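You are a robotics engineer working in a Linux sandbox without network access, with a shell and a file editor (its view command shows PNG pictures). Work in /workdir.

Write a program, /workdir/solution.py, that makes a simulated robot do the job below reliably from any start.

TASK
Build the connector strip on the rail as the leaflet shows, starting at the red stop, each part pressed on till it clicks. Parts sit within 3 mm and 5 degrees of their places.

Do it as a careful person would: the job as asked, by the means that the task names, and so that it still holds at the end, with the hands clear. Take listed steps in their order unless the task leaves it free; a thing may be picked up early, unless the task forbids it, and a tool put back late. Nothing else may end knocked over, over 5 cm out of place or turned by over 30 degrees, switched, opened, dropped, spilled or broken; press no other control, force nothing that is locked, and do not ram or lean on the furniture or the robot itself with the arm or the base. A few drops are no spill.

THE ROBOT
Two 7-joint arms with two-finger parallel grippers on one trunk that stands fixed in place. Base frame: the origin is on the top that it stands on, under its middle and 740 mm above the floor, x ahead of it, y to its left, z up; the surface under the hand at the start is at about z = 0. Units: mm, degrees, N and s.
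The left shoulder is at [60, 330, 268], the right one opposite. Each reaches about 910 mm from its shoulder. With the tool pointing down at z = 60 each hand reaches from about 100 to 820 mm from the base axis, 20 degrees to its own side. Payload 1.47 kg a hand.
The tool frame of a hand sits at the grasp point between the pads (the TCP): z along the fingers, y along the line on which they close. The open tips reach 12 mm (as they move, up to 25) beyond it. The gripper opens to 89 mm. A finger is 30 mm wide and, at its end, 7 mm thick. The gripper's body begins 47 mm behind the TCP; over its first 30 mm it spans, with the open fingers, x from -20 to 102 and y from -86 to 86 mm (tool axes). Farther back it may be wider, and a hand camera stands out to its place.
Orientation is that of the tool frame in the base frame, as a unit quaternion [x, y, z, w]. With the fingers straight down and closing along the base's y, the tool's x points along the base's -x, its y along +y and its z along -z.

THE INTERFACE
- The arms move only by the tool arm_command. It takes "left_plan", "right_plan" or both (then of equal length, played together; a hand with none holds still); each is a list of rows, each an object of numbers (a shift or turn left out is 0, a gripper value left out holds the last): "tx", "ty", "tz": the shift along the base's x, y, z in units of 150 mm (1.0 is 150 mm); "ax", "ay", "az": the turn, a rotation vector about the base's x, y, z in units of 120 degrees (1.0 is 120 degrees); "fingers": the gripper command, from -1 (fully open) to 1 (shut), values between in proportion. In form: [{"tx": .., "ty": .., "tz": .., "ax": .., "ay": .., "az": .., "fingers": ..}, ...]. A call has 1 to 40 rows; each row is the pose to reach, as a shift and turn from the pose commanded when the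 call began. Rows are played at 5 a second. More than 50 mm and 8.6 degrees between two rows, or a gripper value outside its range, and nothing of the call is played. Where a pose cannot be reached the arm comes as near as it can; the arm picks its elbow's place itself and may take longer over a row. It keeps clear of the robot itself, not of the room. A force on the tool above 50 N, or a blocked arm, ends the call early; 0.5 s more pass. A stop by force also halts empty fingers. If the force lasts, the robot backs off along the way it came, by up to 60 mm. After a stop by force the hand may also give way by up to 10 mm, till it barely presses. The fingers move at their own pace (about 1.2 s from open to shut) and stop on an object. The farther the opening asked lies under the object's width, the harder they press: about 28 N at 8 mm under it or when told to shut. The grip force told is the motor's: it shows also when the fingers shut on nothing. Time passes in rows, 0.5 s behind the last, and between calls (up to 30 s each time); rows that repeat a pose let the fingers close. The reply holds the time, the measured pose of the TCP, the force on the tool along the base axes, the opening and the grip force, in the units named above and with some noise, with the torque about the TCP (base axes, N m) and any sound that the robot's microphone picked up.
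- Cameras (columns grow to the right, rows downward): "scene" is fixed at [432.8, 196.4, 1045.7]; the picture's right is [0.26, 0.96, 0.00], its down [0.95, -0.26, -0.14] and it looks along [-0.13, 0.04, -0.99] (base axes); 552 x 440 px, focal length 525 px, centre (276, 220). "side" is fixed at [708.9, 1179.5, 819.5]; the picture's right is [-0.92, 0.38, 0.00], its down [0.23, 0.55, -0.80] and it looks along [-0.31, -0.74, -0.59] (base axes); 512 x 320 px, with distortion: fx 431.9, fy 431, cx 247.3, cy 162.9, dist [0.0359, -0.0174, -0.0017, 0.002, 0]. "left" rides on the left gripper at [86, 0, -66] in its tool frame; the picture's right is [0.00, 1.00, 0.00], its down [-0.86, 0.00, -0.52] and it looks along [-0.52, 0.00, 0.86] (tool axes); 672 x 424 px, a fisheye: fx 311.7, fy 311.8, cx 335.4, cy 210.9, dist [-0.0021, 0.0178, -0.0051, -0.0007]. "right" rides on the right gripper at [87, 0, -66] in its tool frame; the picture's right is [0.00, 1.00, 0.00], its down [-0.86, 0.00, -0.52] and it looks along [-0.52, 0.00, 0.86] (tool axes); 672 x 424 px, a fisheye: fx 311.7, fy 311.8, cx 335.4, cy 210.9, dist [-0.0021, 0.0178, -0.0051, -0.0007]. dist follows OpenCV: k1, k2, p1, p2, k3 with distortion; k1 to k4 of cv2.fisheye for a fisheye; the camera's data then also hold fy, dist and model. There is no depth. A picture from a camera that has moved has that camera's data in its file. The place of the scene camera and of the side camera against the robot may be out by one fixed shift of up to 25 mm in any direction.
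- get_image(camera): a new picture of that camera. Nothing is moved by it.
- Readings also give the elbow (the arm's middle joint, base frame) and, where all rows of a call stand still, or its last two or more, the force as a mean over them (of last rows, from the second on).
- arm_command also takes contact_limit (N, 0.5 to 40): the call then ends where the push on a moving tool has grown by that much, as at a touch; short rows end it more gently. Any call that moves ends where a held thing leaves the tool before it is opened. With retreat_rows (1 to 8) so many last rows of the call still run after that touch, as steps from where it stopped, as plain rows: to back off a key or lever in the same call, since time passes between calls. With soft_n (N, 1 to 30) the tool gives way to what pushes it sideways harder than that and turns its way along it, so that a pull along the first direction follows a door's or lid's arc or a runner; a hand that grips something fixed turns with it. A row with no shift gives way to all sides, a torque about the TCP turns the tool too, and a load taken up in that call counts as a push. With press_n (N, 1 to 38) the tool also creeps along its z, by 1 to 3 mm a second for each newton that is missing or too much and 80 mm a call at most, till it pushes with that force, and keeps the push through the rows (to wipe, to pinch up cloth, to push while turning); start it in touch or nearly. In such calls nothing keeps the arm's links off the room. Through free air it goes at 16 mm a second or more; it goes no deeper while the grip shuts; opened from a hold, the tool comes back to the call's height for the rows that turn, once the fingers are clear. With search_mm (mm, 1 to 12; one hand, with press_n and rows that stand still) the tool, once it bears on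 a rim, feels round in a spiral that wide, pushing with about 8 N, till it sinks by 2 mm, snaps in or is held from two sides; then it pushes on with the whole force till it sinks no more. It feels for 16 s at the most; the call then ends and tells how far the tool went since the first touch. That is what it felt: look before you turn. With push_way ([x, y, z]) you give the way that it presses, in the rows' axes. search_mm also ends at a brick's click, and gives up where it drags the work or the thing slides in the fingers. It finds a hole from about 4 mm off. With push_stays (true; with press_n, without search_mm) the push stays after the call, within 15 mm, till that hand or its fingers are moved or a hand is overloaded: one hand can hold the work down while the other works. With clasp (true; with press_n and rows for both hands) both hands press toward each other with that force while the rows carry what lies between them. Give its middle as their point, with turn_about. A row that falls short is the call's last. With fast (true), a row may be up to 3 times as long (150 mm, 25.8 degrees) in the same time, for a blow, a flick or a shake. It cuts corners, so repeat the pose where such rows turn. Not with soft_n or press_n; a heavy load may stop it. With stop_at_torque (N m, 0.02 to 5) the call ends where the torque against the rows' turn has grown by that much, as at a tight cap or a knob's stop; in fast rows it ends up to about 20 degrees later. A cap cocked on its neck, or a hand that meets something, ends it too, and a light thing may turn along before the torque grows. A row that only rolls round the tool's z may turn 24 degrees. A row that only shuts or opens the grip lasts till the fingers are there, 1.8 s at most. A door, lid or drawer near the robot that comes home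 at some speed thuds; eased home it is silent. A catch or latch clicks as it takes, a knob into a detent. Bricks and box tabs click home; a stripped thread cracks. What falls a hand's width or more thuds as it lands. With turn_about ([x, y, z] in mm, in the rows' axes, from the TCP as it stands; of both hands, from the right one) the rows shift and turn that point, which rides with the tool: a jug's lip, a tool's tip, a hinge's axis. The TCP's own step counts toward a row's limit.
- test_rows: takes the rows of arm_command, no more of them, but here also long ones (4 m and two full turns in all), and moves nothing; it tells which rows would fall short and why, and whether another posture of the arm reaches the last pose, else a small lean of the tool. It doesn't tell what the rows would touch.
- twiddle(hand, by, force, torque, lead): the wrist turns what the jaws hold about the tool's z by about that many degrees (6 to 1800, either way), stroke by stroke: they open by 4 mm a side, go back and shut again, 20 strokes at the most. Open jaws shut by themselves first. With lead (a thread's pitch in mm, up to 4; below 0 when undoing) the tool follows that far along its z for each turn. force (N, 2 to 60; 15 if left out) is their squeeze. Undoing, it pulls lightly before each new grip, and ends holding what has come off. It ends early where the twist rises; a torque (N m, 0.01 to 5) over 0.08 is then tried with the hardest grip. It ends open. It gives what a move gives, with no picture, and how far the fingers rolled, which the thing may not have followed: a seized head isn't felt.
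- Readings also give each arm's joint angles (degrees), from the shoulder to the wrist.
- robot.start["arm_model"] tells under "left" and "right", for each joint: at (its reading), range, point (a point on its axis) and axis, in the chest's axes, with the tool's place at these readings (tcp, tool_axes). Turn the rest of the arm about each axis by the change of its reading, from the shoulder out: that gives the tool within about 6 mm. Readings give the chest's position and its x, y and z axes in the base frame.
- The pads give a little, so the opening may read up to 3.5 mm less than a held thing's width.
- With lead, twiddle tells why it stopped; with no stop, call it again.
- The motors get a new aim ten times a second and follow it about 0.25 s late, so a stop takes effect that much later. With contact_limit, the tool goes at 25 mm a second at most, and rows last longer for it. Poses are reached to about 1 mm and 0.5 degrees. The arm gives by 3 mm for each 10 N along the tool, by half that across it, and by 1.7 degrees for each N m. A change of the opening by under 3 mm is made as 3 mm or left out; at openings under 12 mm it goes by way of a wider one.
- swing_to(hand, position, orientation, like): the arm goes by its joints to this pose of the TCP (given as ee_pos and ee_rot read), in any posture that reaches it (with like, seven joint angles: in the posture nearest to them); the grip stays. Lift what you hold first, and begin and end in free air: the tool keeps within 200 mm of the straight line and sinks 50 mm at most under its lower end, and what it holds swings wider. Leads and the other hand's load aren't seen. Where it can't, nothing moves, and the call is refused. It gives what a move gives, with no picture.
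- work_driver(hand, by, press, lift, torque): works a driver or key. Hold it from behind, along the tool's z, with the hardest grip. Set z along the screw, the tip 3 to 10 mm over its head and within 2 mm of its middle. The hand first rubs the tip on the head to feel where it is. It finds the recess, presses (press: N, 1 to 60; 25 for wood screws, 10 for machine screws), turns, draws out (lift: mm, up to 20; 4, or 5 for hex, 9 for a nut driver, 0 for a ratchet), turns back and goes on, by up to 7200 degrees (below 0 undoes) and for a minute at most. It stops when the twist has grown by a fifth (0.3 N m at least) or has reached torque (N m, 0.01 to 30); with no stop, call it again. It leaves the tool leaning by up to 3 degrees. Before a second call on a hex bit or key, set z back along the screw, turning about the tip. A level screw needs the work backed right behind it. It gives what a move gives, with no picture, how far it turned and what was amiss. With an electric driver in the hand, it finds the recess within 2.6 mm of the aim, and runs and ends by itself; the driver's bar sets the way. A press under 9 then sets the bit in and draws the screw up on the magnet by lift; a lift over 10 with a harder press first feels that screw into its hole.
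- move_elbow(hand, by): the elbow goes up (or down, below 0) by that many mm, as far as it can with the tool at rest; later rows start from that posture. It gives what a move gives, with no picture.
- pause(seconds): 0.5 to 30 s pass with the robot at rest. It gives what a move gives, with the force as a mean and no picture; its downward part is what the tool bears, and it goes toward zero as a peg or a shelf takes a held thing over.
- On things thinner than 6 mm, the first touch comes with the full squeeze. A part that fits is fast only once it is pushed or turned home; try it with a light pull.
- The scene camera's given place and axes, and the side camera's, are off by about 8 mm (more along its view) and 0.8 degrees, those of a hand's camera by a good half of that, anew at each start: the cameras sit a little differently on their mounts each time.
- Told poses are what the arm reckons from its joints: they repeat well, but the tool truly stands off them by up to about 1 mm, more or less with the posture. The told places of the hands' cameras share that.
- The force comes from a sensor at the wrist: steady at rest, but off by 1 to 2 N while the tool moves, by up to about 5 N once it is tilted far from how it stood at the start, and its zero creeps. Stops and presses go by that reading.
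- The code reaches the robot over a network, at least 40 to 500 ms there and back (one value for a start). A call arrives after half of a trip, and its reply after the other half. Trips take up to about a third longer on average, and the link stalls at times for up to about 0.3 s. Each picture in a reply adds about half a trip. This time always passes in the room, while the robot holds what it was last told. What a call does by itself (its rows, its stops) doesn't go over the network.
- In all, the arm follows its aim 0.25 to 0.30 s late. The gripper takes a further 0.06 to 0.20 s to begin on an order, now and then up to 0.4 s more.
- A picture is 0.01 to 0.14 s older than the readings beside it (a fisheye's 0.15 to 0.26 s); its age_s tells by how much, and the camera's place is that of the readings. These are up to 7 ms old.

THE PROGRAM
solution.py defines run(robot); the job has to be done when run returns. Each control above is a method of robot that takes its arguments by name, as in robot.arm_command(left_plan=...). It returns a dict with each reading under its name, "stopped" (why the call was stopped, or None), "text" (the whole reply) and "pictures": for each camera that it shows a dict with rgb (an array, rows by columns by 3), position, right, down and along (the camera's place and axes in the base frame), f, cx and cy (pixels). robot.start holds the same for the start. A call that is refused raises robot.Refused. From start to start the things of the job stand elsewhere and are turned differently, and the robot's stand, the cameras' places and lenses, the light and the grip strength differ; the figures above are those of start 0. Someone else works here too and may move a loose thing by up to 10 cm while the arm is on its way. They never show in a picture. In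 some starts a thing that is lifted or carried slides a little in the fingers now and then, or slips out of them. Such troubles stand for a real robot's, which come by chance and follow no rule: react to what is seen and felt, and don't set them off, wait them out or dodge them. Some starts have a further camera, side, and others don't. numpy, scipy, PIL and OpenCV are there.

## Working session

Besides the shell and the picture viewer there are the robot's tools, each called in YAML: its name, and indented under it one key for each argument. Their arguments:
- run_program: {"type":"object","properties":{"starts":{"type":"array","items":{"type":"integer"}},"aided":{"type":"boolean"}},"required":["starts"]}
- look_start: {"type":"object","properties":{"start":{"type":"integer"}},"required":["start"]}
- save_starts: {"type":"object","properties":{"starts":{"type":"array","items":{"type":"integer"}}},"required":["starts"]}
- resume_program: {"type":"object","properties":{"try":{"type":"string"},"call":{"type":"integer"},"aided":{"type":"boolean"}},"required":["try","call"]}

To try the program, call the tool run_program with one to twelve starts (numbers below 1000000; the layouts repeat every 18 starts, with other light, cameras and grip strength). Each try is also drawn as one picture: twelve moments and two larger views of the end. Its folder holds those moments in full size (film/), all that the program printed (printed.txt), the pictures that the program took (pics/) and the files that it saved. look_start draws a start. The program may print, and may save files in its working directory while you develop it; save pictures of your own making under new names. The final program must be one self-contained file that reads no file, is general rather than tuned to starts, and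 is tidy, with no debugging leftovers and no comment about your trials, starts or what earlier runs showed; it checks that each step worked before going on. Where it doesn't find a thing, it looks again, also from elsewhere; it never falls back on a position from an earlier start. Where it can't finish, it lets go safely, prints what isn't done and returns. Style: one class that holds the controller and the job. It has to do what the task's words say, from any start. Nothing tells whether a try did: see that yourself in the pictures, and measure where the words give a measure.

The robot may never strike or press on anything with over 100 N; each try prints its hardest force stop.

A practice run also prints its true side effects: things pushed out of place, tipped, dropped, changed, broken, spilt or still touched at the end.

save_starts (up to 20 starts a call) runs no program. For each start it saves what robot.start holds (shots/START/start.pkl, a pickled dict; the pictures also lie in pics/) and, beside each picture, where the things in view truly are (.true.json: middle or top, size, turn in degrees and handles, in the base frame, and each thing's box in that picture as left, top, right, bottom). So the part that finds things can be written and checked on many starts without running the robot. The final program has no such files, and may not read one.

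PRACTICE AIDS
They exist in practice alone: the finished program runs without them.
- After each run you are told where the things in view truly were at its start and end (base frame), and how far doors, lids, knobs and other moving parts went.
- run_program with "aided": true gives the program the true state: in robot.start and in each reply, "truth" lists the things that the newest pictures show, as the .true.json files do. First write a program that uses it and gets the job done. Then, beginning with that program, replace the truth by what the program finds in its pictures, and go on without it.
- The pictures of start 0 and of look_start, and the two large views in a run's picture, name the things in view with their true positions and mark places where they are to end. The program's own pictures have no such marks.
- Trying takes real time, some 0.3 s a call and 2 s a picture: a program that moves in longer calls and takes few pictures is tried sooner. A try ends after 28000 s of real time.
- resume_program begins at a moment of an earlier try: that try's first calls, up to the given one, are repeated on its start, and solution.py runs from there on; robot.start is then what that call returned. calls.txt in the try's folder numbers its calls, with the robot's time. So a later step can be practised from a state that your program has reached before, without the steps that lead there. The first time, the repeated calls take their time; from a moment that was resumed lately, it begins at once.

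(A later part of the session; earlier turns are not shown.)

```bash
cd /workdir && cat src/30_class.py
```

```text
class Setback(Exception):
    pass


class StripBuilder:
    """The controller of both arms and the job."""

    def __init__(self, robot):
        self.robot = robot
        self.now = robot.start
        chest = np.array(robot.start["chest position"], float)
        self.arms = {hand: make_arm(robot.start["arm_model"][hand], chest, side)
                     for hand, side in zip(HANDS, (-1, 1))}
        self.random = np.random.default_rng(0)
        self.mounts, self.rail_by_hand = {}, {}
        self.rail = self.leaflet = self.held = self.working = None
        self.holder = None  # in the rail's frame
        self.loose = []
        self.done = 0  # steps
        self.surveyed = False

    # Readings

    def pose(self, hand):
        pose = shift(np.array(self.now[hand + "_ee_pos"], float))
        pose[:3, :3] = Rotation.from_quat(self.now[hand + "_ee_rot"]).as_matrix()
        return pose

    def joints(self, hand):
        return np.radians(self.now[hand + "_joint angles"])

    def opening(self, hand):
        return self.now[hand + "_opening"]

    def force(self, hand):
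        return np.array(self.now[hand + "_wrist_force"], float)

    # The room

    def trunk(self):
        """The mast between the arms and the column under each shoulder."""
        things = [solids([(0, 0, 0, 0, 0, 30), (0, 0, 0, 0, 30, 90)], radius=(52, 38)),
                  solids([(-105, 70, -28, 28, 80, 128)], radius=6),
                  solids([(0, 0, 0, 0, 0, 900)], shift(0, 0, 115) @ turn("y", -14.6), 30)]
        for arm in self.arms.values():
            things.append(solids([(0, 0, 0, 0, 0, 150), (0, 0, 0, 0, -10, 8), (-75, 0, 0, 0, 20, 50)],
                                 shift(*arm.shoulder[:2]), (56, 65, 28)))
        return np.vstack(things)

    def furniture(self):
        """What stands round the bench top, and the leaflet; room for it while it is not found."""
        if self.rail is None:
            return NOTHING
        return np.vstack([solids(SURROUNDINGS, self.rail),
                          solids([(-360, 330, 170, 470, 0, 275)], self.rail) if self.leaflet is None
                          else solids([LEAFLET], self.leaflet @ turn("x", -LEAFLET_LEAN))])

    def jigs(self):
        """The rail on its plate, with the stop, and the holder."""
        return np.vstack([solids([PLATE, RAIL, STOP], self.rail), NOTHING if self.holder is None
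                          else solids([HOLDER, HOLDER_LUGS], self.rail @ self.holder)])

    def slot(self, kind):
        """The pose of a part that stands in its slot of the holder."""
        along, _, _, yaw = SHAPES[kind].slot
        return self.rail @ self.holder @ shift(along, 0, SLOT_FLOOR) @ turn("z", yaw)

    def seat(self, step):
        kind, along, height = STEPS[step]
        return self.rail @ shift(along, 0, height) @ turn("z", 0 if "bridge" in kind else -90)

    def strip(self):
        """The parts that are home."""
        return np.vstack([NOTHING] + [
            solids(SHAPES[STEPS[step][0]].boxes[:2], self.seat(step)) for step in range(self.done)])

    def arm_solids(self, hand, margin):
        balls = self.arm_balls(hand, self.joints(hand), self.opening(hand))[0]
        balls = balls[balls[:, 3] > 8]
        return solids(np.repeat(balls[:, :3], 2, axis=1), radius=balls[:, 3] + margin)

    def obstacles(self, hand, without=None):
        """Everything that this hand's arm has to keep off."""
        top = 0 if self.surveyed else 66
        things = [solids([(-3000, 3000, -3000, 3000, -500, top)]), self.furniture(), self.trunk(),
                  self.arm_solids(HANDS[hand == "left"], 15)]
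        if self.rail is not None:
            things += [self.jigs(), self.strip()]
        things += [solids(SHAPES[part.kind].boxes, part.pose)
                   for part in self.loose if part is not without]
        return np.vstack(things)

    def hand_balls(self, opening, held=None):
        balls = [BODY_BALLS, finger_balls(opening)]
        if held is not None:
            points = carry(held.pose, corners(SHAPES[held.kind].boxes).reshape(-1, 3))
            balls.append(np.column_stack([points, np.full(len(points), 2.0)]))
        return np.vstack(balls)

    def arm_balls(self, hand, joints, opening, held=None):
        """For each row of joints: the balls of the arm, then those of the hand."""
        arm, tool = self.arms[hand], self.hand_balls(opening, held)
        links = link_poses(arm, joints)
        riders = links[:, ARM_BALLS[:, 0].astype(int) - 1]
        centres = np.concatenate([
            np.einsum("nkab,kb->nka", riders[..., :3, :3], arm.balls) + riders[..., :3, 3],
            carry(links[:, 6] @ arm.tool, tool[:, :3])], 1)
        radii = np.broadcast_to(np.r_[ARM_BALLS[:, 4], tool[:, 3]], centres.shape[:2])
        return np.concatenate([centres, radii[..., None]], 2)

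    def hand_room(self, poses, opening, things):
        """The least gap between the hand and the things, at each tool pose."""
        balls = self.hand_balls(opening)
        return (distance(carry(poses, balls[:, :3]), things) - balls[:, 3]).min(-1)

    def arm_room(self, hand, joints, opening, things, held=None, links_only=False):
        """The least gap of the arm to the things and to itself, for each row of joints."""
        balls = self.arm_balls(hand, joints, opening, held)
        count, body = len(ARM_BALLS), len(BODY_BALLS)
        moving = balls[:, 3:count if links_only else None]
        gaps = distance(moving[..., :3], things) - moving[..., 3]
        gaps[:, :count - 3] -= 6

        def between(first, second):
            apart = np.linalg.norm(first[:, :, None, :3] - second[:, None, :, :3], axis=-1)
            return (apart - first[:, :, None, 3] - second[:, None, :, 3]).min((1, 2))

        front = balls[:, 15:][:, balls[0, 15:, 3] > 8]
        return np.minimum.reduce([gaps.min(1), between(balls[:, :8], front),
                                  between(balls[:, 8:17], balls[:, count + 2:count + body]) + 10])

    # Planning

    def stations(self, hand, goals, away, opening, things, least=0.5):
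        """The tool poses among the goals that this arm can come to in a straight line from
        the shift away: for each its index, its cost and the joints at the line's far end."""
        goals = np.array(goals).reshape(-1, 4, 4)
        away = np.broadcast_to(away, (len(goals), 3))
        index = np.arange(len(goals))
        for part in (0, 0.1, 0.25, 0.5, 1) if away.any() else (0,):
            poses = goals[index].copy()
            poses[:, :3, 3] += away[index] * part
            index = index[self.hand_room(poses, opening, things) > least]
        if not len(index):
            return []
        first, which = postures(self.arms[hand], goals[index], (0, -35, 35, -70, 70))
        index, joints, room = index[which], first, np.full(len(first), 40.0)
        for part in (0, 0.5, 1) if away.any() else (0,):
            if not len(index):
                return []
            poses = goals[index].copy()
            poses[:, :3, 3] += away[index] * part
            joints, reached = solve_joints(self.arms[hand], poses, joints)
            room = np.minimum(room, self.arm_room(hand, joints, opening, things, links_only=True))
            keep = reached & within_limits(joints) & (room > 4)
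            index, joints, first, room = index[keep], joints[keep], first[keep], room[keep]
        if not len(index):
            return []
        spare = np.minimum(np.minimum(first, joints) - JOINT_ROOM[:, 0],
                           JOINT_ROOM[:, 1] - np.maximum(first, joints)).min(1)
        sweep = np.abs(joints - first).max(1)
        costs = (0.5 * np.abs(first[:, 2]) + 0.4 * np.abs(first[:, 4]) + 3 * sweep
                 + 0.25 * np.abs(joints - self.joints(hand)).max(1) * (hand == self.working)
                 + 5 * np.maximum(0, 0.25 - spare) + (40 - room) / 20)
        found = {}
        for row in np.argsort(costs):
            if sweep[row] < 0.6 and index[row] not in found:
                found[index[row]] = Record(hand=hand, index=index[row], cost=costs[row],
                                           joints=joints[row], pose=goals[index[row]],
                                           hover=shift(away[index[row]]) @ goals[index[row]])
        return list(found.values())

    def route(self, hand, goal):
        """Rows of joints that lead to the goal in straight, free lines; None if there are none."""
        arm, start, things = self.arms[hand], self.joints(hand), self.obstacles(hand)

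        def room(joints):
            return self.arm_room(hand, joints, self.opening(hand), things, self.held)

        ends = room(np.array([start, goal]))
        if ends[1] < 0:
            return None

        def free(first, last):
            steps = int(np.abs(last - first) @ (40, 40, 25, 30, 18, 18, 8)) + 3
            path = np.linspace(first, last, steps)
            needed = np.minimum.reduce([ends[0] - 2 + 40 * np.abs(path - start).max(1),
                                        ends[1] - 2 + 40 * np.abs(path - goal).max(1),
                                        np.full(steps, 18.0)])
            return all((room(path[at::4]) > needed[at::4]).all() for at in (2, 0, 1, 3)[:steps]
                       if at < steps)

        if free(start, goal):
            return [goal]
        pair = np.array([start, goal])
        for rise in (50, 110, 200):
            lifted, reached = solve_joints(arm, shift(0, 0, rise) @ tool_poses(arm, pair), pair)
            if (reached & within_limits(lifted)).all():
                for path in ([lifted.mean(0)], list(lifted)):
                    if all(free(a, b) for a, b in zip([start] + path, path + [goal])):
                        return path + [goal]
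        onward, backward = [], []
        for spread in (0.25, 0.45, 0.7, 1.0):
            vias = (start + (goal - start) * self.random.random((150, 1))
                    + self.random.normal(0, spread, (150, 7)))
            vias = vias[within_limits(vias) & (tool_poses(arm, vias)[:, 2, 3] < 560)]
            vias = vias[room(vias) > 25] if len(vias) else vias
            lengths = np.abs(vias - start).sum(1) + np.abs(vias - goal).sum(1)
            for via in vias[np.argsort(lengths)[:25]]:
                there, back = free(start, via), free(via, goal)
                if there and back:
                    return [via, goal]
                onward += [via] * there
                backward += [via] * back
            pairs = sorted(itertools.product(onward, backward), key=lambda p: np.abs(p[0] - p[1]).sum())
            for first, second in pairs[:20]:
                if free(first, second):
                    return [first, second, goal]
        return None

    # Motion

    def act(self, control, **arguments):
        """Calls a control that moves the robot; true if it ran to its end."""
        self.now = getattr(self.robot, control)(**arguments)
        return not self.now["stopped"] and "out of reach" not in self.now["text"]

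    def move(self, hand, goal, step=25.0, opening=None, rest=0, **options):
        """Takes the tool in a straight line to a pose."""
        by, twist = difference(self.pose(hand), goal)
        count = int(np.clip(np.ceil(max(np.linalg.norm(by) / step, np.linalg.norm(twist) / 6)),
                            1, 40 - rest))
        rows = []
        for part in np.minimum(1, np.arange(1, count + rest + 1) / count):
            values = np.r_[by / 150, twist / 120] * part
            rows.append(dict(zip(("tx", "ty", "tz", "ax", "ay", "az"), values.tolist())))
            if opening is not None:
                rows[-1]["fingers"] = float(np.clip(1 - 2 * opening / FULL_OPENING, -1, 1))
        return self.act("arm_command", **{hand + "_plan": rows}, **options)

    def settle(self, hand, goal, within=0.25):
        """Corrects the tool's pose till it reads right."""
        for _ in range(4):
            by, twist = difference(self.pose(hand), goal)
            if np.linalg.norm(by) < within and np.linalg.norm(twist) < within:
                break
            self.move(hand, goal, rest=1)

    def set_fingers(self, hand, opening):
        self.move(hand, self.pose(hand), opening=opening, rest=1)

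    def swing(self, hand, goal):
        """Goes by the joints, in pieces short enough for the tool to stay near its line."""
        arm, start = self.arms[hand], self.joints(hand)
        for pieces in range(1, 7):
            path = tool_poses(arm, np.linspace(start, goal, 8 * pieces + 1))[:, :3, 3]
            legs = [path[at:at + 9] for at in range(0, 8 * pieces, 8)]
            if all(np.linalg.norm(leg - np.linspace(leg[0], leg[-1], 9), axis=1).max() < 110
                   and leg[:, 2].min() > leg[[0, -1], 2].min() - 30 for leg in legs):
                break
        for joints in np.linspace(start, goal, pieces + 1)[1:]:
            pose = tool_poses(arm, joints)[0]
            if not self.act("swing_to", hand=hand, position=pose[:3, 3].tolist(),
                            orientation=Rotation.from_matrix(pose[:3, :3]).as_quat().tolist(),
                            like=np.degrees(joints).tolist()):
                raise Setback("the arm was stopped on its way")

    def travel(self, hand, goal):
        """Takes the arm to a row of joints round everything; false if it finds no way."""
        path = self.route(hand, goal)
        try:
            for joints in path or []:
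                self.swing(hand, joints)
        except self.robot.Refused:
            return False
        return path is not None

    def park(self, hand):
        """Tucks the arm in, turned to where it is least in the way."""
        rows = np.radians([(heading, lean, 0, bend, 0, 180 - bend - lean, 0)
                           for heading in range(-150, 151, 15) for lean, bend in ((-50, 131), (-30, 112))])
        rows[:, 6] = np.clip(self.joints(hand)[6], -2.4, 2.4)
        room = self.arm_room(hand, rows, self.opening(hand), np.vstack([self.furniture(), self.trunk()]))
        balls = self.arm_balls(hand, rows, self.opening(hand))[:, 3:len(ARM_BALLS) + 1, :3]
        other = self.arms[HANDS[hand == "left"]].shoulder
        apart = sum(np.linalg.norm(balls - spot, axis=2).min(1)
                    for spot in (other, carry(self.rail, (0, 80, 250))))
        costs = 6 * np.maximum(0, 70 - room) - apart + 15 * np.abs(rows - self.joints(hand)).max(1)
        for row in rows[np.argsort(costs)[:6]]:
            if np.abs(row - self.joints(hand)).max() < 0.15 or self.travel(hand, row):
                return

    def use(self, hand):
        """Makes this hand the working one; the other gets out of its way."""
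        if self.working != hand:
            self.park(HANDS[hand == "left"])
            self.working = hand
        if hand not in self.mounts:
            self.calibrate(hand)
        self.rail = self.rail_by_hand[hand]
```

```bash
cd /workdir && cat src/35_look.py src/40_grasp.py
```

```text
    # Looking

    def picture(self, camera, picture=None):
        """A new view, or one of a given picture, in which the robot and the leaflet are hidden."""
        picture = picture or self.robot.get_image(camera=camera)["pictures"][camera]
        view = make_view(picture, self.mounts.get(camera, np.eye(4)))
        things = [self.trunk()] + [self.arm_solids(hand, 4) for hand in HANDS if hand != camera]
        if camera in HANDS:
            opening, tool = self.opening(camera), self.pose(camera)
            half, tip = opening / 2, tip_reach(opening)
            finger = np.array([(-16.5, 16.5, half - 1, half + 10, tip - 22, tip + 1.5),
                               (-17, 17, half - 1, half + 22, tip - 50, tip - 18),
                               (-22, 22, 0, half + 45, -110, tip - 48)])
            things += [solids(finger, tool), solids(finger, tool @ turn("z", 180)),
                       solids([(-45, 45, -65, 65, -140, -50)], tool)]
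            things.append(self.arm_solids(camera, 4)[:12])
        if self.leaflet is not None:
            things.append(self.furniture()[-1:])
        view.screens = np.vstack(things)
        hide(view, view.screens)
        return view

    def viewpoints(self, hand, target, ranges, slants):
        """Stations from which this hand's camera has a spot in the clear part of its picture."""
        lens = frame((0, 1, 0), (-0.518, 0, 0.855), (86, 0, -66)) @ turn("x", 10)
        goals = [shift(target) @ turn("z", heading) @ turn("x", 180 - slant) @ turn("z", roll)
                 @ shift(0, 0, -reach) @ np.linalg.inv(lens)
                 for reach in ranges for slant in slants
                 for heading in range(0, 360, 60 if slant else 360) for roll in range(0, 360, 45)]
        things = self.obstacles(hand)
        screens = np.vstack([self.trunk(), self.furniture()])
        found = self.stations(hand, goals, np.zeros(3), self.opening(hand), things, 22)
        for station in found:
            station.eye = (station.pose @ lens)[:3, 3]
        return [station for station in found
                if not blocked(station.eye, target + UP * 10, screens, 12)]

    def visit(self, stations):
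        """Goes to the cheapest of the stations that there is a way to, and returns it."""
        for station in sorted(stations, key=lambda station: station.cost)[:6]:
            if self.travel(station.hand, station.joints):
                return station
        return None

    def look_at(self, hand, target, ranges, slants=(0, 25)):
        """A view of a spot through this hand's camera; None if the arm cannot get there."""
        if not self.visit(self.viewpoints(hand, target, ranges, slants)):
            return None
        self.act("pause", seconds=0.5)
        return self.picture(hand)

    def first_views(self):
        """Views from the start, then from both hands raised and turned this way and that."""
        pictures = self.robot.start["pictures"]
        views = {camera: self.picture(camera, picture) for camera, picture in pictures.items()}
        for hand in HANDS:
            rise = shift(0, 0, max(0, 370 - self.pose(hand)[2, 3]))
            self.move(hand, rise @ self.pose(hand), 45, FULL_OPENING)
        yield from sorted(views.items())
        for hand in HANDS:
            home = self.pose(hand)
            away = -np.sign(self.joints(hand)[6]) * self.arms[hand].axes[6, 2]
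            for roll in (0, 70, 140):
                self.move(hand, home @ turn("z", roll * away) @ turn("y", 35), 45, rest=2)
                yield hand, self.picture(hand)
            self.move(hand, home @ turn("z", 140 * away), 45)
            yield "scene", self.picture("scene")

    def find_rail(self):
        """Finds the rail and the leaflet roughly."""
        looks, hand_views = looks_of_fixtures(), []
        for camera, view in self.first_views():
            hand_views += [view] * (camera in HANDS)
            if self.rail is None:
                rail, mark = locate([view], looks["rail"], shift(350), (400, 600, 180), self.random)
                self.rail = rail if mark > 0.66 else None
            if self.rail is not None and len(hand_views) > 1:
                leaflet, mark = locate(hand_views, looks["leaflet"], self.rail @ shift(0, 260),
                                       (300, 160, 40), self.random)
                if mark > 0.7:
                    self.leaflet = leaflet
                    return
        raise Setback("the rail or the leaflet was not found")

    def find_holder(self, hand):
        """Finds the holder from above, then its slots from close by."""
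        for spot in ((150, 60, 0), (-150, 60, 0), (0, -100, 0)):
            view = self.look_at(hand, carry(self.rail, spot), (340,))
            if view is None:
                continue
            hide(view, self.jigs(), ("pale", "black"), 3)
            holder, mark = locate([view], looks_of_fixtures()["holder"], self.rail @ shift(spot),
                                  (300, 250, 90), self.random)
            if mark < 0.6:
                continue
            for slants in ((0,), (20,), (35,)):
                close = self.look_at(hand, holder[:3, 3], (200,), slants)
                pose = close and find_slots(close, holder)
                if pose is not None:
                    self.holder = np.linalg.inv(self.rail) @ pose
                    return [view, close]
        raise Setback("the holder was not found")

    def calibrate(self, hand):
        """Finds how this hand's camera sits on its mount, and the rail's exact place as this
        arm reckons it, from the plate's four screws seen from several sides."""
        view = self.look_at(hand, self.rail[:3, 3], (330,))
        if view is None:
            raise Setback(f"the {hand} hand cannot look at the rail")
        if not self.rail_by_hand:
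            self.rail, _ = locate([view], looks_of_fixtures()["rail"], self.rail, (60, 60, 10), self.random)
        views, visited = [view], []
        stations = self.viewpoints(hand, self.rail[:3, 3], (190, 240), (0, 18, 36))
        for _ in range(8):
            for station in stations:
                novelty = min([np.linalg.norm(station.eye - other.eye) / 50 + np.linalg.norm(
                    difference(station.pose, other.pose)[1]) / 30 for other in visited], default=0)
                station.own = getattr(station, "own", station.cost)
                station.cost = (0.6 * station.own - novelty
                                + 0.3 * np.abs(station.joints - self.joints(hand)).max())
            station = self.visit(stations)
            if station is None:
                break
            visited.append(station)
            self.act("pause", seconds=0.5)
            views.append(self.picture(hand))
            if len(views) >= 5:
                mount, rail, count, miss = adjust_mount(views, self.rail, self.random)
                if count >= 18 and miss < 0.8:
                    self.mounts[hand], self.rail_by_hand[hand] = mount, rail
                    return
        raise Setback(f"the {hand} hand's camera could not be checked on the rail's screws")

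    def wanted(self):
        """The kinds of the parts that are not home yet and whose place is not known."""
        kinds = [step[0] for step in STEPS[self.done:]]
        for part in self.loose + [self.held] * (self.held is not None):
            if part.kind in kinds:
                kinds.remove(part.kind)
        return kinds

    def mask_surroundings(self, view):
        """Hides what could be taken for a loose part: fixtures, the strip, what is off the bench."""
        left, right, front, back = BENCH
        hide(view, self.jigs(), ("pale", "black"), 2)
        hide(view, np.vstack([solids([STOP], self.rail), self.strip()]), margin=2)
        hide(view, solids([(-9e4, left + 25, -9e4, 9e4, -9, 1), (right - 25, 9e4, -9e4, 9e4, -9, 1),
                           (-9e4, 9e4, -9e4, front + 15, -9, 1), (-9e4, 9e4, back - 25, 9e4, -9, 1)],
                          self.rail))
        if self.held is not None:
            hide(view, solids(SHAPES[self.held.kind].boxes, self.pose(self.working) @ self.held.pose),
                 margin=5)

    def agreement(self, view, kind, pose):
        """How much of a part at this pose would show, and how much of that has its colours."""
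        pixels = project(view, carry(pose, corners(SHAPES[kind].boxes).reshape(-1, 3)))
        if not in_picture(view, pixels).all():
            return 0.0, 0.0
        labels = view.labels[silhouette(view, kind, pose)]
        shown = labels[labels != HIDDEN]
        return len(shown) / max(len(labels), 1), np.isin(shown, own_colours(kind)).sum() / max(len(shown), 1)

    def notice(self, view):
        """Brings the list of loose parts up to date with what this view shows."""
        self.mask_surroundings(view)
        eye, explained = view.pose[:3, 3], np.zeros(view.labels.shape, np.uint8)
        for part in list(self.loose):
            shown, agrees = self.agreement(view, part.kind, part.pose)
            reach = np.linalg.norm(middle_of(part) - eye)
            others = [solids(SHAPES[other.kind].boxes, other.pose) for other in self.loose if other is not part]
            behind = bool(others) and blocked(eye, middle_of(part), np.vstack(others), 8)
            if shown > 0.6 and agrees < 0.55 and reach < 520 and not behind:
                self.loose.remove(part)
            elif shown < 0.85 or agrees > 0.7 and reach > 0.6 * part.reach:
                explained |= silhouette(view, part.kind, part.pose)
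        explained = cv2.dilate(explained, np.ones((5, 5), np.uint8)) > 0
        kinds = {step[0] for step in STEPS[self.done:]}
        for colour in sorted({SHAPES[kind].colour for kind in kinds}):
            same = sorted(kind for kind in kinds if SHAPES[kind].colour == colour)
            own = (view.labels == COLOURS.index(colour)) & ~explained
            own = cv2.morphologyEx(own.astype(np.uint8), cv2.MORPH_OPEN, np.ones((3, 3), np.uint8))
            count, blobs, sizes, centres = cv2.connectedComponentsWithStats(own)
            for number in range(1, count):
                spot = on_level(view, centres[number], 10)
                reach = np.linalg.norm(spot - eye)
                area = sizes[number, cv2.CC_STAT_AREA] * (reach / view.focal[0]) ** 2
                if not 170 < area < 6000 or reach > 560 or eye[2] < 0.5 * reach:
                    continue
                blob = blobs == number
                blob |= (cv2.dilate(blob.astype(np.uint8), np.ones((3, 3), np.uint8),
                                    iterations=int(13 * view.focal[0] / reach)) > 0
                         ) & np.isin(view.labels, own_colours(same[0])[1:]) & ~explained
                part = match_blob(view, blob, same)
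                if part and part.mark > 0.68 and self.agreement(view, part.kind, part.pose)[0] > 0.6:
                    part.reach = reach
                    self.record(part)

    def record(self, part):
        """Adds a part to the list, in place of what was thought to lie there."""
        self.loose = [other for other in self.loose
                      if np.linalg.norm(middle_of(other) - middle_of(part))
                      > (24 if SHAPES[other.kind].colour == SHAPES[part.kind].colour else 10)] + [part]
        same = [other for other in self.loose if other.kind == part.kind]
        if len(same) > [step[0] for step in STEPS[self.done:]].count(part.kind):
            self.loose.remove(max(same, key=lambda other: other.reach / 1000 - other.mark
                                  - 0.15 * (other is part)))

    def survey(self, near):
        """Looks over the bench, from a spot outward, till every part is accounted for."""
        cells = carry(self.rail, patch(-500, 500, -260, 400, 0, 55))
        cells = cells[distance(cells + UP * 10, np.vstack([self.furniture(), self.trunk()])) > 12]
        for ranges, slants in (((340,), (0, 22)), ((230,), (20, 40))):
            unseen = np.ones(len(cells), bool)
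            while self.wanted() and unseen.any():
                costs = np.linalg.norm(cells - near, axis=1) + 1e6 * ~unseen
                cell = costs.argmin()
                crowd = unseen & (np.linalg.norm(cells - cells[cell], axis=1) < 170)
                target, view = cells[crowd].mean(0) if crowd.sum() > 3 else cells[cell], None
                for hand in sorted(HANDS, key=lambda hand: hand != self.working):
                    if view is None and self.viewpoints(hand, target, ranges, slants):
                        self.use(hand)
                        view = self.look_at(hand, target, ranges, slants)
                unseen &= np.linalg.norm(cells - cells[cell], axis=1) > 60
                if view is not None:
                    self.notice(view)
                    around = cells[:, None] + rim(0, 0, 0, 0, 8, 30, 1)
                    clear = in_picture(view, project(view, around)).all(1)
                    clear &= ~blocked(view.pose[:3, 3], around, view.screens).any(1)
                    unseen &= ~(clear & (np.linalg.norm(cells - view.pose[:3, 3], axis=1) < 1.35 * ranges[0]))
        self.surveyed = True

    # Choosing grips and places

    def holds(self, hand, poses, grips, without, spare=0.0):
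        """Stations for every grip on a part at every pose, each marked with both."""
        things, found = self.obstacles(hand, without), []
        for width in {grip.width for grip in grips}:
            pairs = [(pose, grip) for pose in poses for grip in grips if grip.width == width]
            goals = [shift(UP * spare) @ pose @ grip.tool for pose, grip in pairs]
            for station in self.stations(hand, goals, UP * HOVER, width + GAPE, things):
                station.place, station.grip = pairs[station.index]
                station.cost += station.grip.cost
                found.append(station)
        return found

    def free_places(self, part, rest, near, count):
        """Poses for a part resting in a given way at clear spots of the bench, mostly near one."""
        spots = near + self.random.normal(0, 190, (count * 12, 3)) * (1, 1, 0)
        spots[:, 2] = 0
        left, right, front, back = BENCH
        local = carry(np.linalg.inv(self.rail), spots)[:, :2]
        spots = spots[((local > (left + 130, front + 100)) & (local < (right - 130, back))).all(1)]
        things = self.obstacles(self.working, part)[1:]
        spots = spots[np.minimum(distance(spots + UP * 5, things), distance(spots + UP * 90, things)) > 58]
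        return [shift(spot) @ turn("z", self.random.uniform(0, 360)) @ rest for spot in spots[:count]]

    def plan(self, part):
        """The next pick and put that bring a part nearer to its seat: straight there if it
        stands, else stood up on the bench or in the holder, else laid where that can be done."""
        kind, seat = part.kind, self.seat(self.done)
        form, twin = SHAPES[kind], turn("z", 180)
        upright, handling = seating_grips(kind), handling_grips(kind)

        def hand_cost(hand, before):
            return 1.5 * (hand != before) + 1.5 * (hand not in self.mounts)

        def link(picks, puts):
            """For each pick the best put with the same hand and grip, by their joint cost."""
            pairs = []
            for pick in picks:
                options = [(pick.cost + put.cost + 0.5 * np.abs(pick.joints - put.joints).max()
                            + np.linalg.norm(pick.pose[:3, 3] - put.pose[:3, 3]) / 350, pick, put)
                           for put in puts if put.hand == pick.hand and put.grip is pick.grip]
                pairs += [min(options, key=lambda option: option[0])] if options else []
            return sorted(pairs, key=lambda pair: pair[0])

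        def ways_from(poses, grips, targets, spare, without):
            """The ways to take a part from the poses to the targets: (cost, pick, put)."""
            pairs = []
            for hand in HANDS:
                picks = self.holds(hand, poses + [pose @ twin for pose in poses], grips, without)
                picks = [pick for pick in picks if self.now_allowed(part, pick)]
                cheap = sorted(picks, key=lambda pick: pick.cost)
                usable = list({id(pick.grip): pick.grip for pick in cheap}.values())[:10]
                puts = self.holds(hand, [pose for pose, _, _ in targets], usable, part, spare)
                for put in puts:
                    _, cost, taker = next(target for target in targets if target[0] is put.place)
                    put.cost += cost + (hand_cost(taker, hand) if taker else 0)
                pairs += link(picks, puts)
            return sorted(pairs, key=lambda pair: pair[0])

        for count in (50, 150):
            targets, grips, spare = [(seat, 0.0, None)], upright, 0.0
            for stage in ("seat", "stand", "lay"):
                pairs = ways_from([part.pose], grips, targets, spare, None)
                if pairs:
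                    pairs.sort(key=lambda pair: pair[0] + hand_cost(pair[1].hand, self.working))
                    return stage, [(pick, put) for _, pick, put in pairs]
                if stage == "lay":
                    break
                near = (seat[:3, 3] + part.pose[:3, 3]) / 2
                if stage == "stand":
                    poses = self.free_places(part, resting_poses(kind)[0], near, count)
                else:
                    poses = [self.slot(kind)] if form.slot else self.free_places(part, np.eye(4), near, count)
                best = {}
                for cost, pick, _ in ways_from(poses, grips, targets, spare, part):
                    best.setdefault(pick.place[:3, 3].round(1).tobytes(), (pick.place, cost, pick.hand))
                targets = list(best.values())[:25]
                if stage == "seat":
                    targets += [(pose @ twin, cost, hand) for pose, cost, hand in targets]
                grips = handling + upright * (stage == "seat")
                spare = SHORT_OF_SLOT if stage == "seat" and form.slot else 0.0
        return None, []

    def now_allowed(self, part, pick):
        return True
```

```bash
cd /workdir && cat dev/dbg.py dev/sim.py dev/rec.py dev/mont.py dev/mk.py tmp/tr.py tmp/t7.py; cat solution.py; ls runs tmp
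```

```text
"""development wrapper: logs calls, prints a trace, and draws what was found"""
import sys,time,pickle; sys.path[:0]=['/workdir','/workdir/dev']
import main; from main import *
from rec import Rec
np.set_printoptions(precision=2,suppress=True,linewidth=190)
def P(T):
    return '%s rv%s'%(np.round(T[:3,3],1),np.round(Rotation.from_matrix(T[:3,:3]).as_rotvec(degrees=True),1))
def extra(r):
    return [l for l in r['text'].split('\n') if not l.startswith(('left_','right_','chest','time_s','left joints','right joints'))]
class Dbg(StripBuilder):
    def __init__(s,robot): super().__init__(Rec(robot)); s.t0=time.time()
    def say(s,*a): print('[%d t%.0f r%.0f]'%(s.robot._n,s.now['time_s'],time.time()-s.t0),*a)
    def act(s,control,**kw):
        ok=super().act(control,**kw); e=extra(s.now)
        if e and control!='pause': s.say(control,e)
        return ok
    def calibrate(s,h):
        super().calibrate(h); s.say('calibrated',h,P(s.mounts[h]),'rail',P(s.rail_by_hand[h]))
    def show(s):
        for p in s.loose: s.say('  ',p.kind,middle_of(p).round(1),'u',p.pose[:3,2].round(2),'mark %.2f reach %.0f'%(p.mark,p.reach))
    def dump(s,name):
        pickle.dump({k:v for k,v in s.__dict__.items() if k not in('robot','now')},open(name+'.pkl','wb'))
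_adj=main.adjust_mount
def adj(*a):
    r=_adj(*a); print('   adjust',P(r[0]),r[2],'%.2f'%r[3]); return r
main.adjust_mount=adj
_loc=main.locate
def loc(v,g,a,sp,r):
    o=_loc(v,g,a,sp,r)
    if sp[0]>25: print('   locate',sp,P(o[0]),'%.2f'%o[1])
    return o
main.locate=loc
"""offline scenes from the saved truth"""
import sys,pickle; sys.path[:0]=['/workdir','/workdir/dev','/workdir/tmp']
from main import *
from tr import truth
np.set_printoptions(precision=2,suppress=True,linewidth=170)
class Fake:
    Refused=type('Refused',(Exception,),{})
    def __init__(s,i): s.start=pickle.load(open(f'/workdir/shots/{i}/start.pkl','rb'))
def fixtures(b,T):
    p=[t for t in T if t['name']=='partition plate'][0]; yaw=(p['yaw']+180)%-180
    P=shift(*p['centre'][:2])@turn('z',yaw)
    b.rail=P@shift(-114.3,-98.3); b.holder=shift(200.1,98.3)
    l=[t for t in T if t['name']=='leaflet'][0]
    b.leaflet=shift(*l['centre'][:2])@turn('z',l['yaw'])@shift(0,-96)
import json
def loadpic(f):
    f=f[:-4] if f.endswith('.png') else f
    d=json.load(open(f+'.json')); d['rgb']=cv2.imread(f+'.png')[:,:,::-1].copy(); return d
def tri(obs):
    A=np.zeros((3,3));b=np.zeros(3)
    for v,uv in obs:
        d=rays(v,uv); M=np.eye(3)-np.outer(d,d); A+=M; b+=M@v.pose[:3,3]
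    return np.linalg.solve(A,b)
def ortho(v,T,w,h,res):
    a=(np.arange(int(w/res))+.5)*res-w/2; b=-((np.arange(int(h/res))+.5)*res-h/2)
    G=np.stack([*np.meshgrid(a,b),np.zeros((len(b),len(a)))],-1)
    uv=project(v,carry(T,G)).astype(np.float32)
    return np.clip(cv2.remap(v.rgb,uv[...,0],uv[...,1],cv2.INTER_CUBIC),0,255).astype(np.uint8)[:,:,::-1].copy()

KIND=lambda t: t['name'] if t['name']!='plug-in bridge' else ('red bridge' if max(t['size'])>35 else 'blue bridge')
def scene(i,rng=np.random.default_rng(1)):
    """builder with the true layout (head direction guessed), arms parked"""
    b=StripBuilder(Fake(i)); T=truth(i); fixtures(b,T); b.surveyed=True; b.now=dict(b.now)
    def trav(h,q):
        p=b.route(h,q)
        if p is None: return False
        b.legs=getattr(b,'legs',0)+len(p)
        b.now[h+'_joint angles']=np.degrees(q); P=tool_poses(b.arms[h],q)[0]; b.now[h+'_ee_pos']=P[:3,3]; b.now[h+'_ee_rot']=Rotation.from_matrix(P[:3,:3]).as_quat(); return True
    b.travel=trav; b.mounts={h:np.eye(4) for h in HANDS}; b.rail_by_hand={h:b.rail for h in HANDS}
    for t in T:
        if t['name']=='leaflet': continue
        k=KIND(t); f=SHAPES[k]
        if k=='partition plate': pose=b.slot(k)
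        elif t['centre'][2]>20: pose=shift(*t['centre'][:2])@turn('z',t['yaw'])
        else: pose=shift(*t['centre'][:2])@turn('z',t['yaw']+90+180*rng.integers(2))@resting_poses(k)[0]
        b.loose.append(Record(kind=k,pose=pose,mark=1,reach=300))
    for h in HANDS:
        q,_=solve_joints(b.arms[h],shift(0,0,370-b.pose(h)[2,3])@b.pose(h),b.joints(h)); b.now[h+'_joint angles']=np.degrees(q[0])
    b.use('left')
    return b
import pickle,time
class Rec:
    """logs every call and reply (without pixels) to log.pkl"""
    def __init__(s,robot):
        s._r=robot; s.Refused=robot.Refused; s.start=robot.start; s._f=open('log.pkl','wb'); s._n=0; s._put('start',{},robot.start)
    def _put(s,name,kw,r):
        if isinstance(r,dict):
            r=dict(r); r['pictures']={c:{k:v for k,v in p.items() if k!='rgb'} for c,p in r.get('pictures',{}).items()}
        pickle.dump((s._n,name,kw,r,time.time()),s._f); s._f.flush()
    def __getattr__(s,name):
        def call(**kw):
            s._n+=1
            try: r=getattr(s._r,name)(**kw)
            except s.Refused as e:
                s._put(name,kw,str(e)); raise
            s._put(name,kw,r); return r
        return call
def load(run):
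    out=[]
    with open(f'{run}/log.pkl','rb') as f:
        while True:
            try: out.append(pickle.load(f))
            except EOFError: return out
import cv2,numpy as np,sys
def mont(files,out,cols=2,scale=1.0,rot=False,crop=None):
    ims=[]
    for f in files:
        im=cv2.imread(f) if isinstance(f,str) else f
        if crop: im=im[crop[1]:crop[3],crop[0]:crop[2]]
        if rot: im=im[::-1,::-1].copy()
        im=cv2.resize(im,None,fx=scale,fy=scale,interpolation=cv2.INTER_CUBIC if scale>1 else cv2.INTER_AREA)
        if isinstance(f,str): cv2.putText(im,f.split('/')[-1][:-4],(3,14),0,.5,(0,255,255),1)
        ims.append(im)
    H=max(i.shape[0] for i in ims);W=max(i.shape[1] for i in ims)
    ims=[cv2.copyMakeBorder(i,0,H-i.shape[0],0,W-i.shape[1],0) for i in ims]
    while len(ims)%cols: ims.append(np.zeros_like(ims[0]))
    cv2.imwrite(out,np.vstack([np.hstack(ims[i:i+cols]) for i in range(0,len(ims),cols)]))
import glob
def build():
    open('/workdir/main.py','w').write(''.join(open(f).read() for f in sorted(glob.glob('/workdir/src/*.py'))))
if __name__=='__main__': build()
import json,glob,pickle,sys
def truth(i):
    T={}
    for f in glob.glob(f'/workdir/shots/{i}/pics/*.true.json'):
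        for t in json.load(open(f))['things']:
            T[(t['name'],tuple(t['centre']))]=t
    return list(T.values())
if __name__=='__main__':
  for i in range(18):
    s=pickle.load(open(f'shots/{i}/start.pkl','rb'))
    print('==',i,list(s['pictures']),s['left_ee_pos'],s['right_ee_pos'],s['chest position'],s['arm_model']['left']['point'][0])
    for t in sorted(truth(i),key=lambda t:t['name']):
        print('  ',t['name'],[int(x) for x in t['centre']],[int(x) for x in t['size']],t['yaw'],t['tilt'],{k:v for k,v in t.items() if k not in('name','centre','size','yaw','tilt','box','foot_top_z')} or '')
import sys,time; sys.path[:0]=['dev']
from sim import *
for k in SHAPES: print(k,len(handling_grips(k)),end='; ')
for i in map(int,sys.argv[1:]):
    b=scene(i); print('\nlayout',i,len(b.loose)); t0=time.time()
    for st,(kind,_,_) in enumerate(STEPS):
        c=[p for p in b.loose if p.kind==kind]
        if not c: print('  missing',kind); b.done+=1; continue
        part=c[0]; line=''
        for n in range(5):
            t=time.time(); stage,pairs=b.plan(part)
            if not stage: line+=' NOPLAN'; break
            ok=False
            for pick,put in pairs[:4]:
                b.use(pick.hand); b.now[pick.hand+'_opening']=pick.grip.width+GAPE
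                if not b.travel(pick.hand,pick.joints): line+=' (no way to pick)'; continue
                b.loose.remove(part); b.held=Record(kind=kind,pose=np.linalg.inv(pick.grip.tool)); b.now[pick.hand+'_opening']=pick.grip.width
                ok=b.travel(pick.hand,put.joints); b.held=None; b.loose.append(part)
                if ok: break
                line+=' (no way to put)'
            if not ok: line+=' STUCK'; break
            tilt=lambda s:np.degrees(np.arccos(-s.pose[2,2]))
            line+=' | %s %s %.0f>%.0f c%.1f+%.1f %.1fs'%(stage,pick.hand[0],tilt(pick),tilt(put),pick.cost,put.cost,time.time()-t)
            part.pose=put.place
            if stage=='seat': break
        print('  ',kind[:8],line); b.loose.remove(part); b.done+=1
    print('  time %.0f legs %d'%(time.time()-t0,b.legs))
import sys; sys.path.insert(0,'/workdir/dev')
from dbg import *
def aim(b,h,eye,target,rail=True):
    eye,target=carry(b.rail,eye),carry(b.rail,target)
    z=(target-eye)/np.linalg.norm(target-eye); x=np.cross(z,UP); x/=np.linalg.norm(x)
    lens=frame((0,1,0),(-0.518,0,0.855),(86,0,-66))@turn('x',10)
    G=[frame(x,z,eye)@turn('z',r)@np.linalg.inv(lens) for r in(0,20,-20,180,90,-90)]
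    th=np.vstack([b.obstacles(h),solids([(-3000,3000,-3000,3000,760,900),(-3000,3000,230,900,400,900)],b.rail)])
    S=b.stations(h,G,np.zeros(3),88.8,th,20)
    for s in S: s.cost+=s.index*.3
    if b.visit(S): b.act('pause',seconds=.5); b.picture(h); b.say('aimed',eye)
    else: b.say('no',eye)
def run(robot):
    b=Dbg(robot); b.find_fixtures(); b.say({k:P(v) for k,v in b.fixtures.items()})
    b.use('left'); b.survey(b.rail[:3,3]); b.show(); b.say(b.wanted())
    b.use('left')
    for eye in((-100,-20,430),(-100,60,330)):
        for t in((590,400,560),(0,490,800),(-600,400,560)): aim(b,'left',eye,t)
    H=b.rail@b.fixtures['holder']
    b.use('right')
    for sl in((0,),(30,)): b.look_at('right',H[:3,3]+UP*20,(190,),sl); b.say('holder view')
    b.dump('state')
runs:
002_start14
003_start1
004_start1
005_start1
006_start1
008_start1
008_start10
008_start5
009_start1

tmp:
a.png
b.png
ba0.py
c.png
carve.py
col.py
geo1.py
geo2.py
k0.py
lf.py
m1.py
m2.py
ov.py
room.py
sc0.png
sc1.png
sc2.png
t1.py
t2.py
t3.py
t4.py
t5.py
t6.py
t7.py
tr.py
u0right.png
u14left.png
u14right.png
u1left.png
x1left.npy
```

View /workdir/start0/pics/000_scene.png

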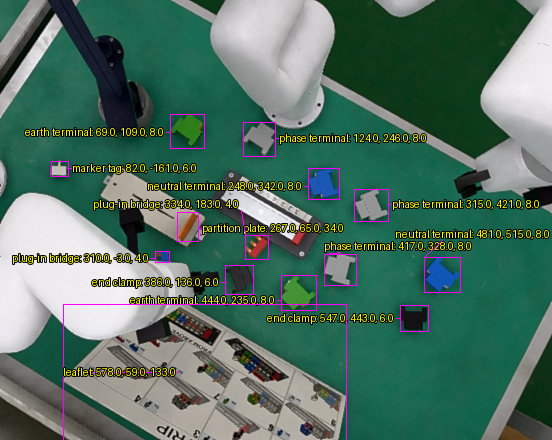

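View /workdir/start0/pics/000_right.png

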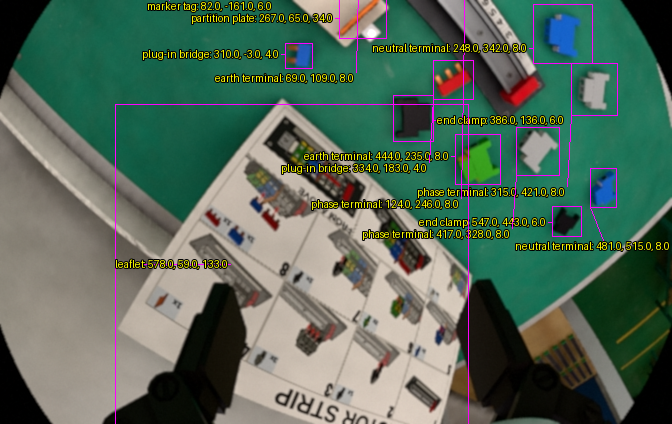

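```bash
cd /workdir && python - <<'E'
import re
p='src/35_look.py'; s=open(p).read()
s=s.replace("                self.loose.remove(part)\n","                self.forget(part)\n")
s=s.replace("""            self.loose.remove(max(same, key=lambda other: other.reach / 1000 - other.mark
                                  - 0.15 * (other is part)))
""","""            self.forget(max(same, key=lambda other: other.reach / 1000 - other.mark
                            - 0.15 * (other is part)))

    def forget(self, part):
        self.loose = [other for other in self.loose if other is not part]
""")
open(p,'w').write(s)
p='tmp/t7.py'; s=open(p).read()
s=s.replace("b.loose.remove(part)","b.forget(part)")
open(p,'w').write(s)
p='src/40_grasp.py'; s=open(p).read()
s=s.replace("                picks = [pick for pick in picks if self.now_allowed(part, pick)]\n","")
s=s.replace("""
    def now_allowed(self, part, pick):
        return True
""","")
open(p,'w').write(s)
E
python dev/mk.py; (timeout 550 python tmp/t7.py 0 > tmp/o0.txt 2>&1 &) ; timeout 550 python tmp/t7.py 1; cat tmp/o0.txt
```

```text
end clamp 68; phase terminal 68; neutral terminal 68; earth terminal 68; partition plate 34; red bridge 60; blue bridge 60; marker tag 66; 
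layout 1 13
   end clam  (no way to put) | stand r 15>75 c1.1+7.5 25.9s | seat r 0>0 c1.2+1.6 0.8s
   phase te  | lay r 0>0 c1.0+11.0 35.1s | stand r 30>60 c1.5+5.8 2.3s | seat r 0>0 c1.0+1.7 0.2s
   phase te  | stand r 30>60 c1.5+5.1 3.5s | seat r 0>0 c0.9+2.0 0.2s
   phase te  | stand r 30>60 c1.3+4.6 2.4s | seat r 0>0 c0.9+2.1 0.1s
   partitio  | seat r 0>0 c2.2+1.7 0.1s
   neutral   | stand r 65>25 c2.5+5.3 6.6s | seat r 0>0 c0.7+2.4 0.3s
   neutral   NOPLAN
   earth te  | stand l 30>60 c1.5+9.9 6.0s | seat l 0>0 c2.4+1.2 0.2s
   earth te  | lay r 30>30 c0.7+12.4 31.6s | stand r 15>75 c1.6+10.9 1.3s | seat r 0>0 c1.1+4.1 0.3s
   end clam  | stand r 15>75 c1.2+10.2 4.3s | seat r 0>0 c1.1+4.0 0.6s
   red brid  | lay r 15>15 c3.0+14.5 23.7s | stand r 60>30 c2.2+7.5 1.4s | seat r 0>0 c3.3+1.4 0.5s
   blue bri  | lay r 15>15 c1.2+13.2 69.1s | stand r 65>25 c2.1+8.1 0.5s | seat r 0>0 c3.4+2.1 0.1s
   marker t  | lay r 30>30 c1.2+16.0 28.9s | lay r 30>30 c1.0+15.4 26.9s | stand r 30>60 c1.9+11.1 0.5s | seat r 0>0 c3.7+3.4 0.5s
  time 371 legs 94
```

```bash
cd /workdir && cat tmp/o0.txt; cat runs/009_start1/printed.txt | cut -c1-200 | head -70; tail -3 runs/009_start1/calls.txt
```

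```text
end clamp 68; phase terminal 68; neutral terminal 68; earth terminal 68; partition plate 34; red bridge 60; blue bridge 60; marker tag 66; 
layout 0 13
   end clam  | stand l 30>60 c1.4+6.4 4.4s | seat l 0>0 c0.9+2.3 0.4s
   phase te  | stand l 30>60 c1.8+5.2 3.9s | seat l 0>0 c1.0+2.3 0.3s
   phase te  | stand l 60>30 c5.6+6.3 3.1s | seat l 0>0 c1.0+2.3 0.1s
   phase te  | stand l 30>60 c1.0+5.8 5.0s | seat l 0>0 c1.0+2.5 0.2s
   partitio  | seat l 0>0 c1.0+2.1 0.2s
   neutral   | lay l 30>30 c2.3+10.5 32.6s | stand l 60>30 c1.5+5.3 4.5s | seat l 0>0 c0.9+2.5 0.1s
   neutral   | stand l 60>30 c1.4+6.2 2.4s | seat l 0>0 c0.8+3.1 0.5s
   earth te  | stand l 15>75 c1.6+8.5 2.7s | seat l 0>0 c1.1+3.2 0.3s
   earth te  | lay r 0>0 c1.3+12.5 27.4s | lay r 0>0 c0.5+11.8 21.2s | lay r 0>0 c0.5+8.4 21.5s | stand r 30>60 c1.5+6.5 4.1s | seat r 0>0 c0.9+1.3 0.4s
   end clam  | lay r 15>15 c0.9+8.9 27.7s | stand r 30>60 c0.9+4.9 1.5s | seat r 0>0 c0.9+1.2 0.1s
   red brid  NOPLAN
   blue bri  NOPLAN
   marker t  NOPLAN
  time 389 legs 74
   locate (400, 600, 180) [197.9 -82.3   0. ] rv[ -0.   -0.  -90.2] 0.77
   locate (450, 300, 90) [ 292.2 -284.8    0. ] rv[ -0.   -0.  -91.7] 0.75
   locate (300, 160, 40) [441.3 -14.9   0. ] rv[  0.    0.  -89.4] 0.93
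[5 t6 r5] {'holder': '[202.3  94.9   0. ] rv[ 0.   0.  -1.5]', 'leaflet': '[-68.1 243.3   0. ] rv[0.  0.  0.8]'}
   locate (60, 60, 10) [190.7 -98.3   0. ] rv[  0.    0.  -89.8] 0.96
   adjust [-2.3  2.   8.1] rv[-0.   0.4  0.5] 13 0.23
   adjust [-2.3  1.5  7.6] rv[-0.2  0.4  0.4] 16 0.35
   adjust [-2.3  1.5  7.7] rv[-0.2  0.4  0.3] 19 0.33
[27 t35 r32] calibrated left [-2.3  1.5  7.7] rv[-0.2  0.4  0.3] rail [ 194.9 -100.1    1. ] rv[  0.    0.  -89.8]
   adjust [ 3.  -3.6 -6.3] rv[-0.1  0.4  0.4] 17 0.40
   adjust [ 3.  -4.7 -5.9] rv[-0.3  0.5  0.5] 20 0.46
[61 t83 r81] calibrated right [ 3.  -4.7 -5.9] rv[-0.3  0.5  0.5] rail [195.4 -99.3   1.5] rv[  0.    0.  -89.6]
[64 t86 r85]    end clamp [335.9 -98.6   6. ] u [ 0.97  0.22 -0.  ] mark 0.71 reach 393
[64 t86 r85]    blue bridge [ 262.7 -141.5    4. ] u [-0.61  0.79  0.  ] mark 0.82 reach 353
[64 t86 r85]    earth terminal [186.1 138.7   7.5] u [ 0.48  0.88 -0.  ] mark 0.94 reach 377
[64 t86 r85]    partition plate [ 297.  -217.    30.5] u [-0.  0.  1.] mark 0.78 reach 415
[64 t86 r85]    phase terminal [287.5   4.7   7.5] u [-0.65  0.76  0.  ] mark 0.90 reach 370
[64 t86 r85]    phase terminal [361.8 133.6   7.5] u [-1.   -0.06 -0.  ] mark 0.87 reach 456
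[64 t86 r85]    marker tag [ 361.4 -366.1    5.5] u [ 0.92 -0.39  0.  ] mark 0.94 reach 506
[64 t86 r85]    neutral terminal [104.8   2.8   7.5] u [ 0.99 -0.16 -0.  ] mark 0.95 reach 299
[64 t86 r85]    phase terminal [184.6 232.1   7.5] u [-0.72  0.7  -0.  ] mark 0.90 reach 373
[64 t86 r85]    end clamp [ 379.5 -170.5    6. ] u [ 0.18 -0.98  0.  ] mark 0.83 reach 319
[64 t86 r85]    earth terminal [ 366.  -446.1    7.5] u [ 0.86 -0.51 -0.  ] mark 0.93 reach 356
[64 t86 r85]    red bridge [ 368.4 -239.1    4. ] u [ 0.29 -0.96  0.  ] mark 0.85 reach 305
[64 t86 r85]    neutral terminal [  92.5 -443.8    7.5] u [-0.49 -0.87 -0.  ] mark 0.96 reach 355
[64 t86 r85] []
[70 t98 r95] aimed [174.58  -0.12 431.  ]
[76 t109 r105] aimed [174.58  -0.12 431.  ]
[79 t113 r109] aimed [174.58  -0.12 431.  ]
[83 t122 r116] aimed [254.58   0.14 331.  ]
[90 t133 r127] aimed [254.58   0.14 331.  ]
[93 t139 r132] aimed [254.58   0.14 331.  ]
[100 t148 r140] holder view
[103 t150 r143] holder view
100 149.3 s swing_to
101 150.4 s pause
102 150.4 s get_image
```

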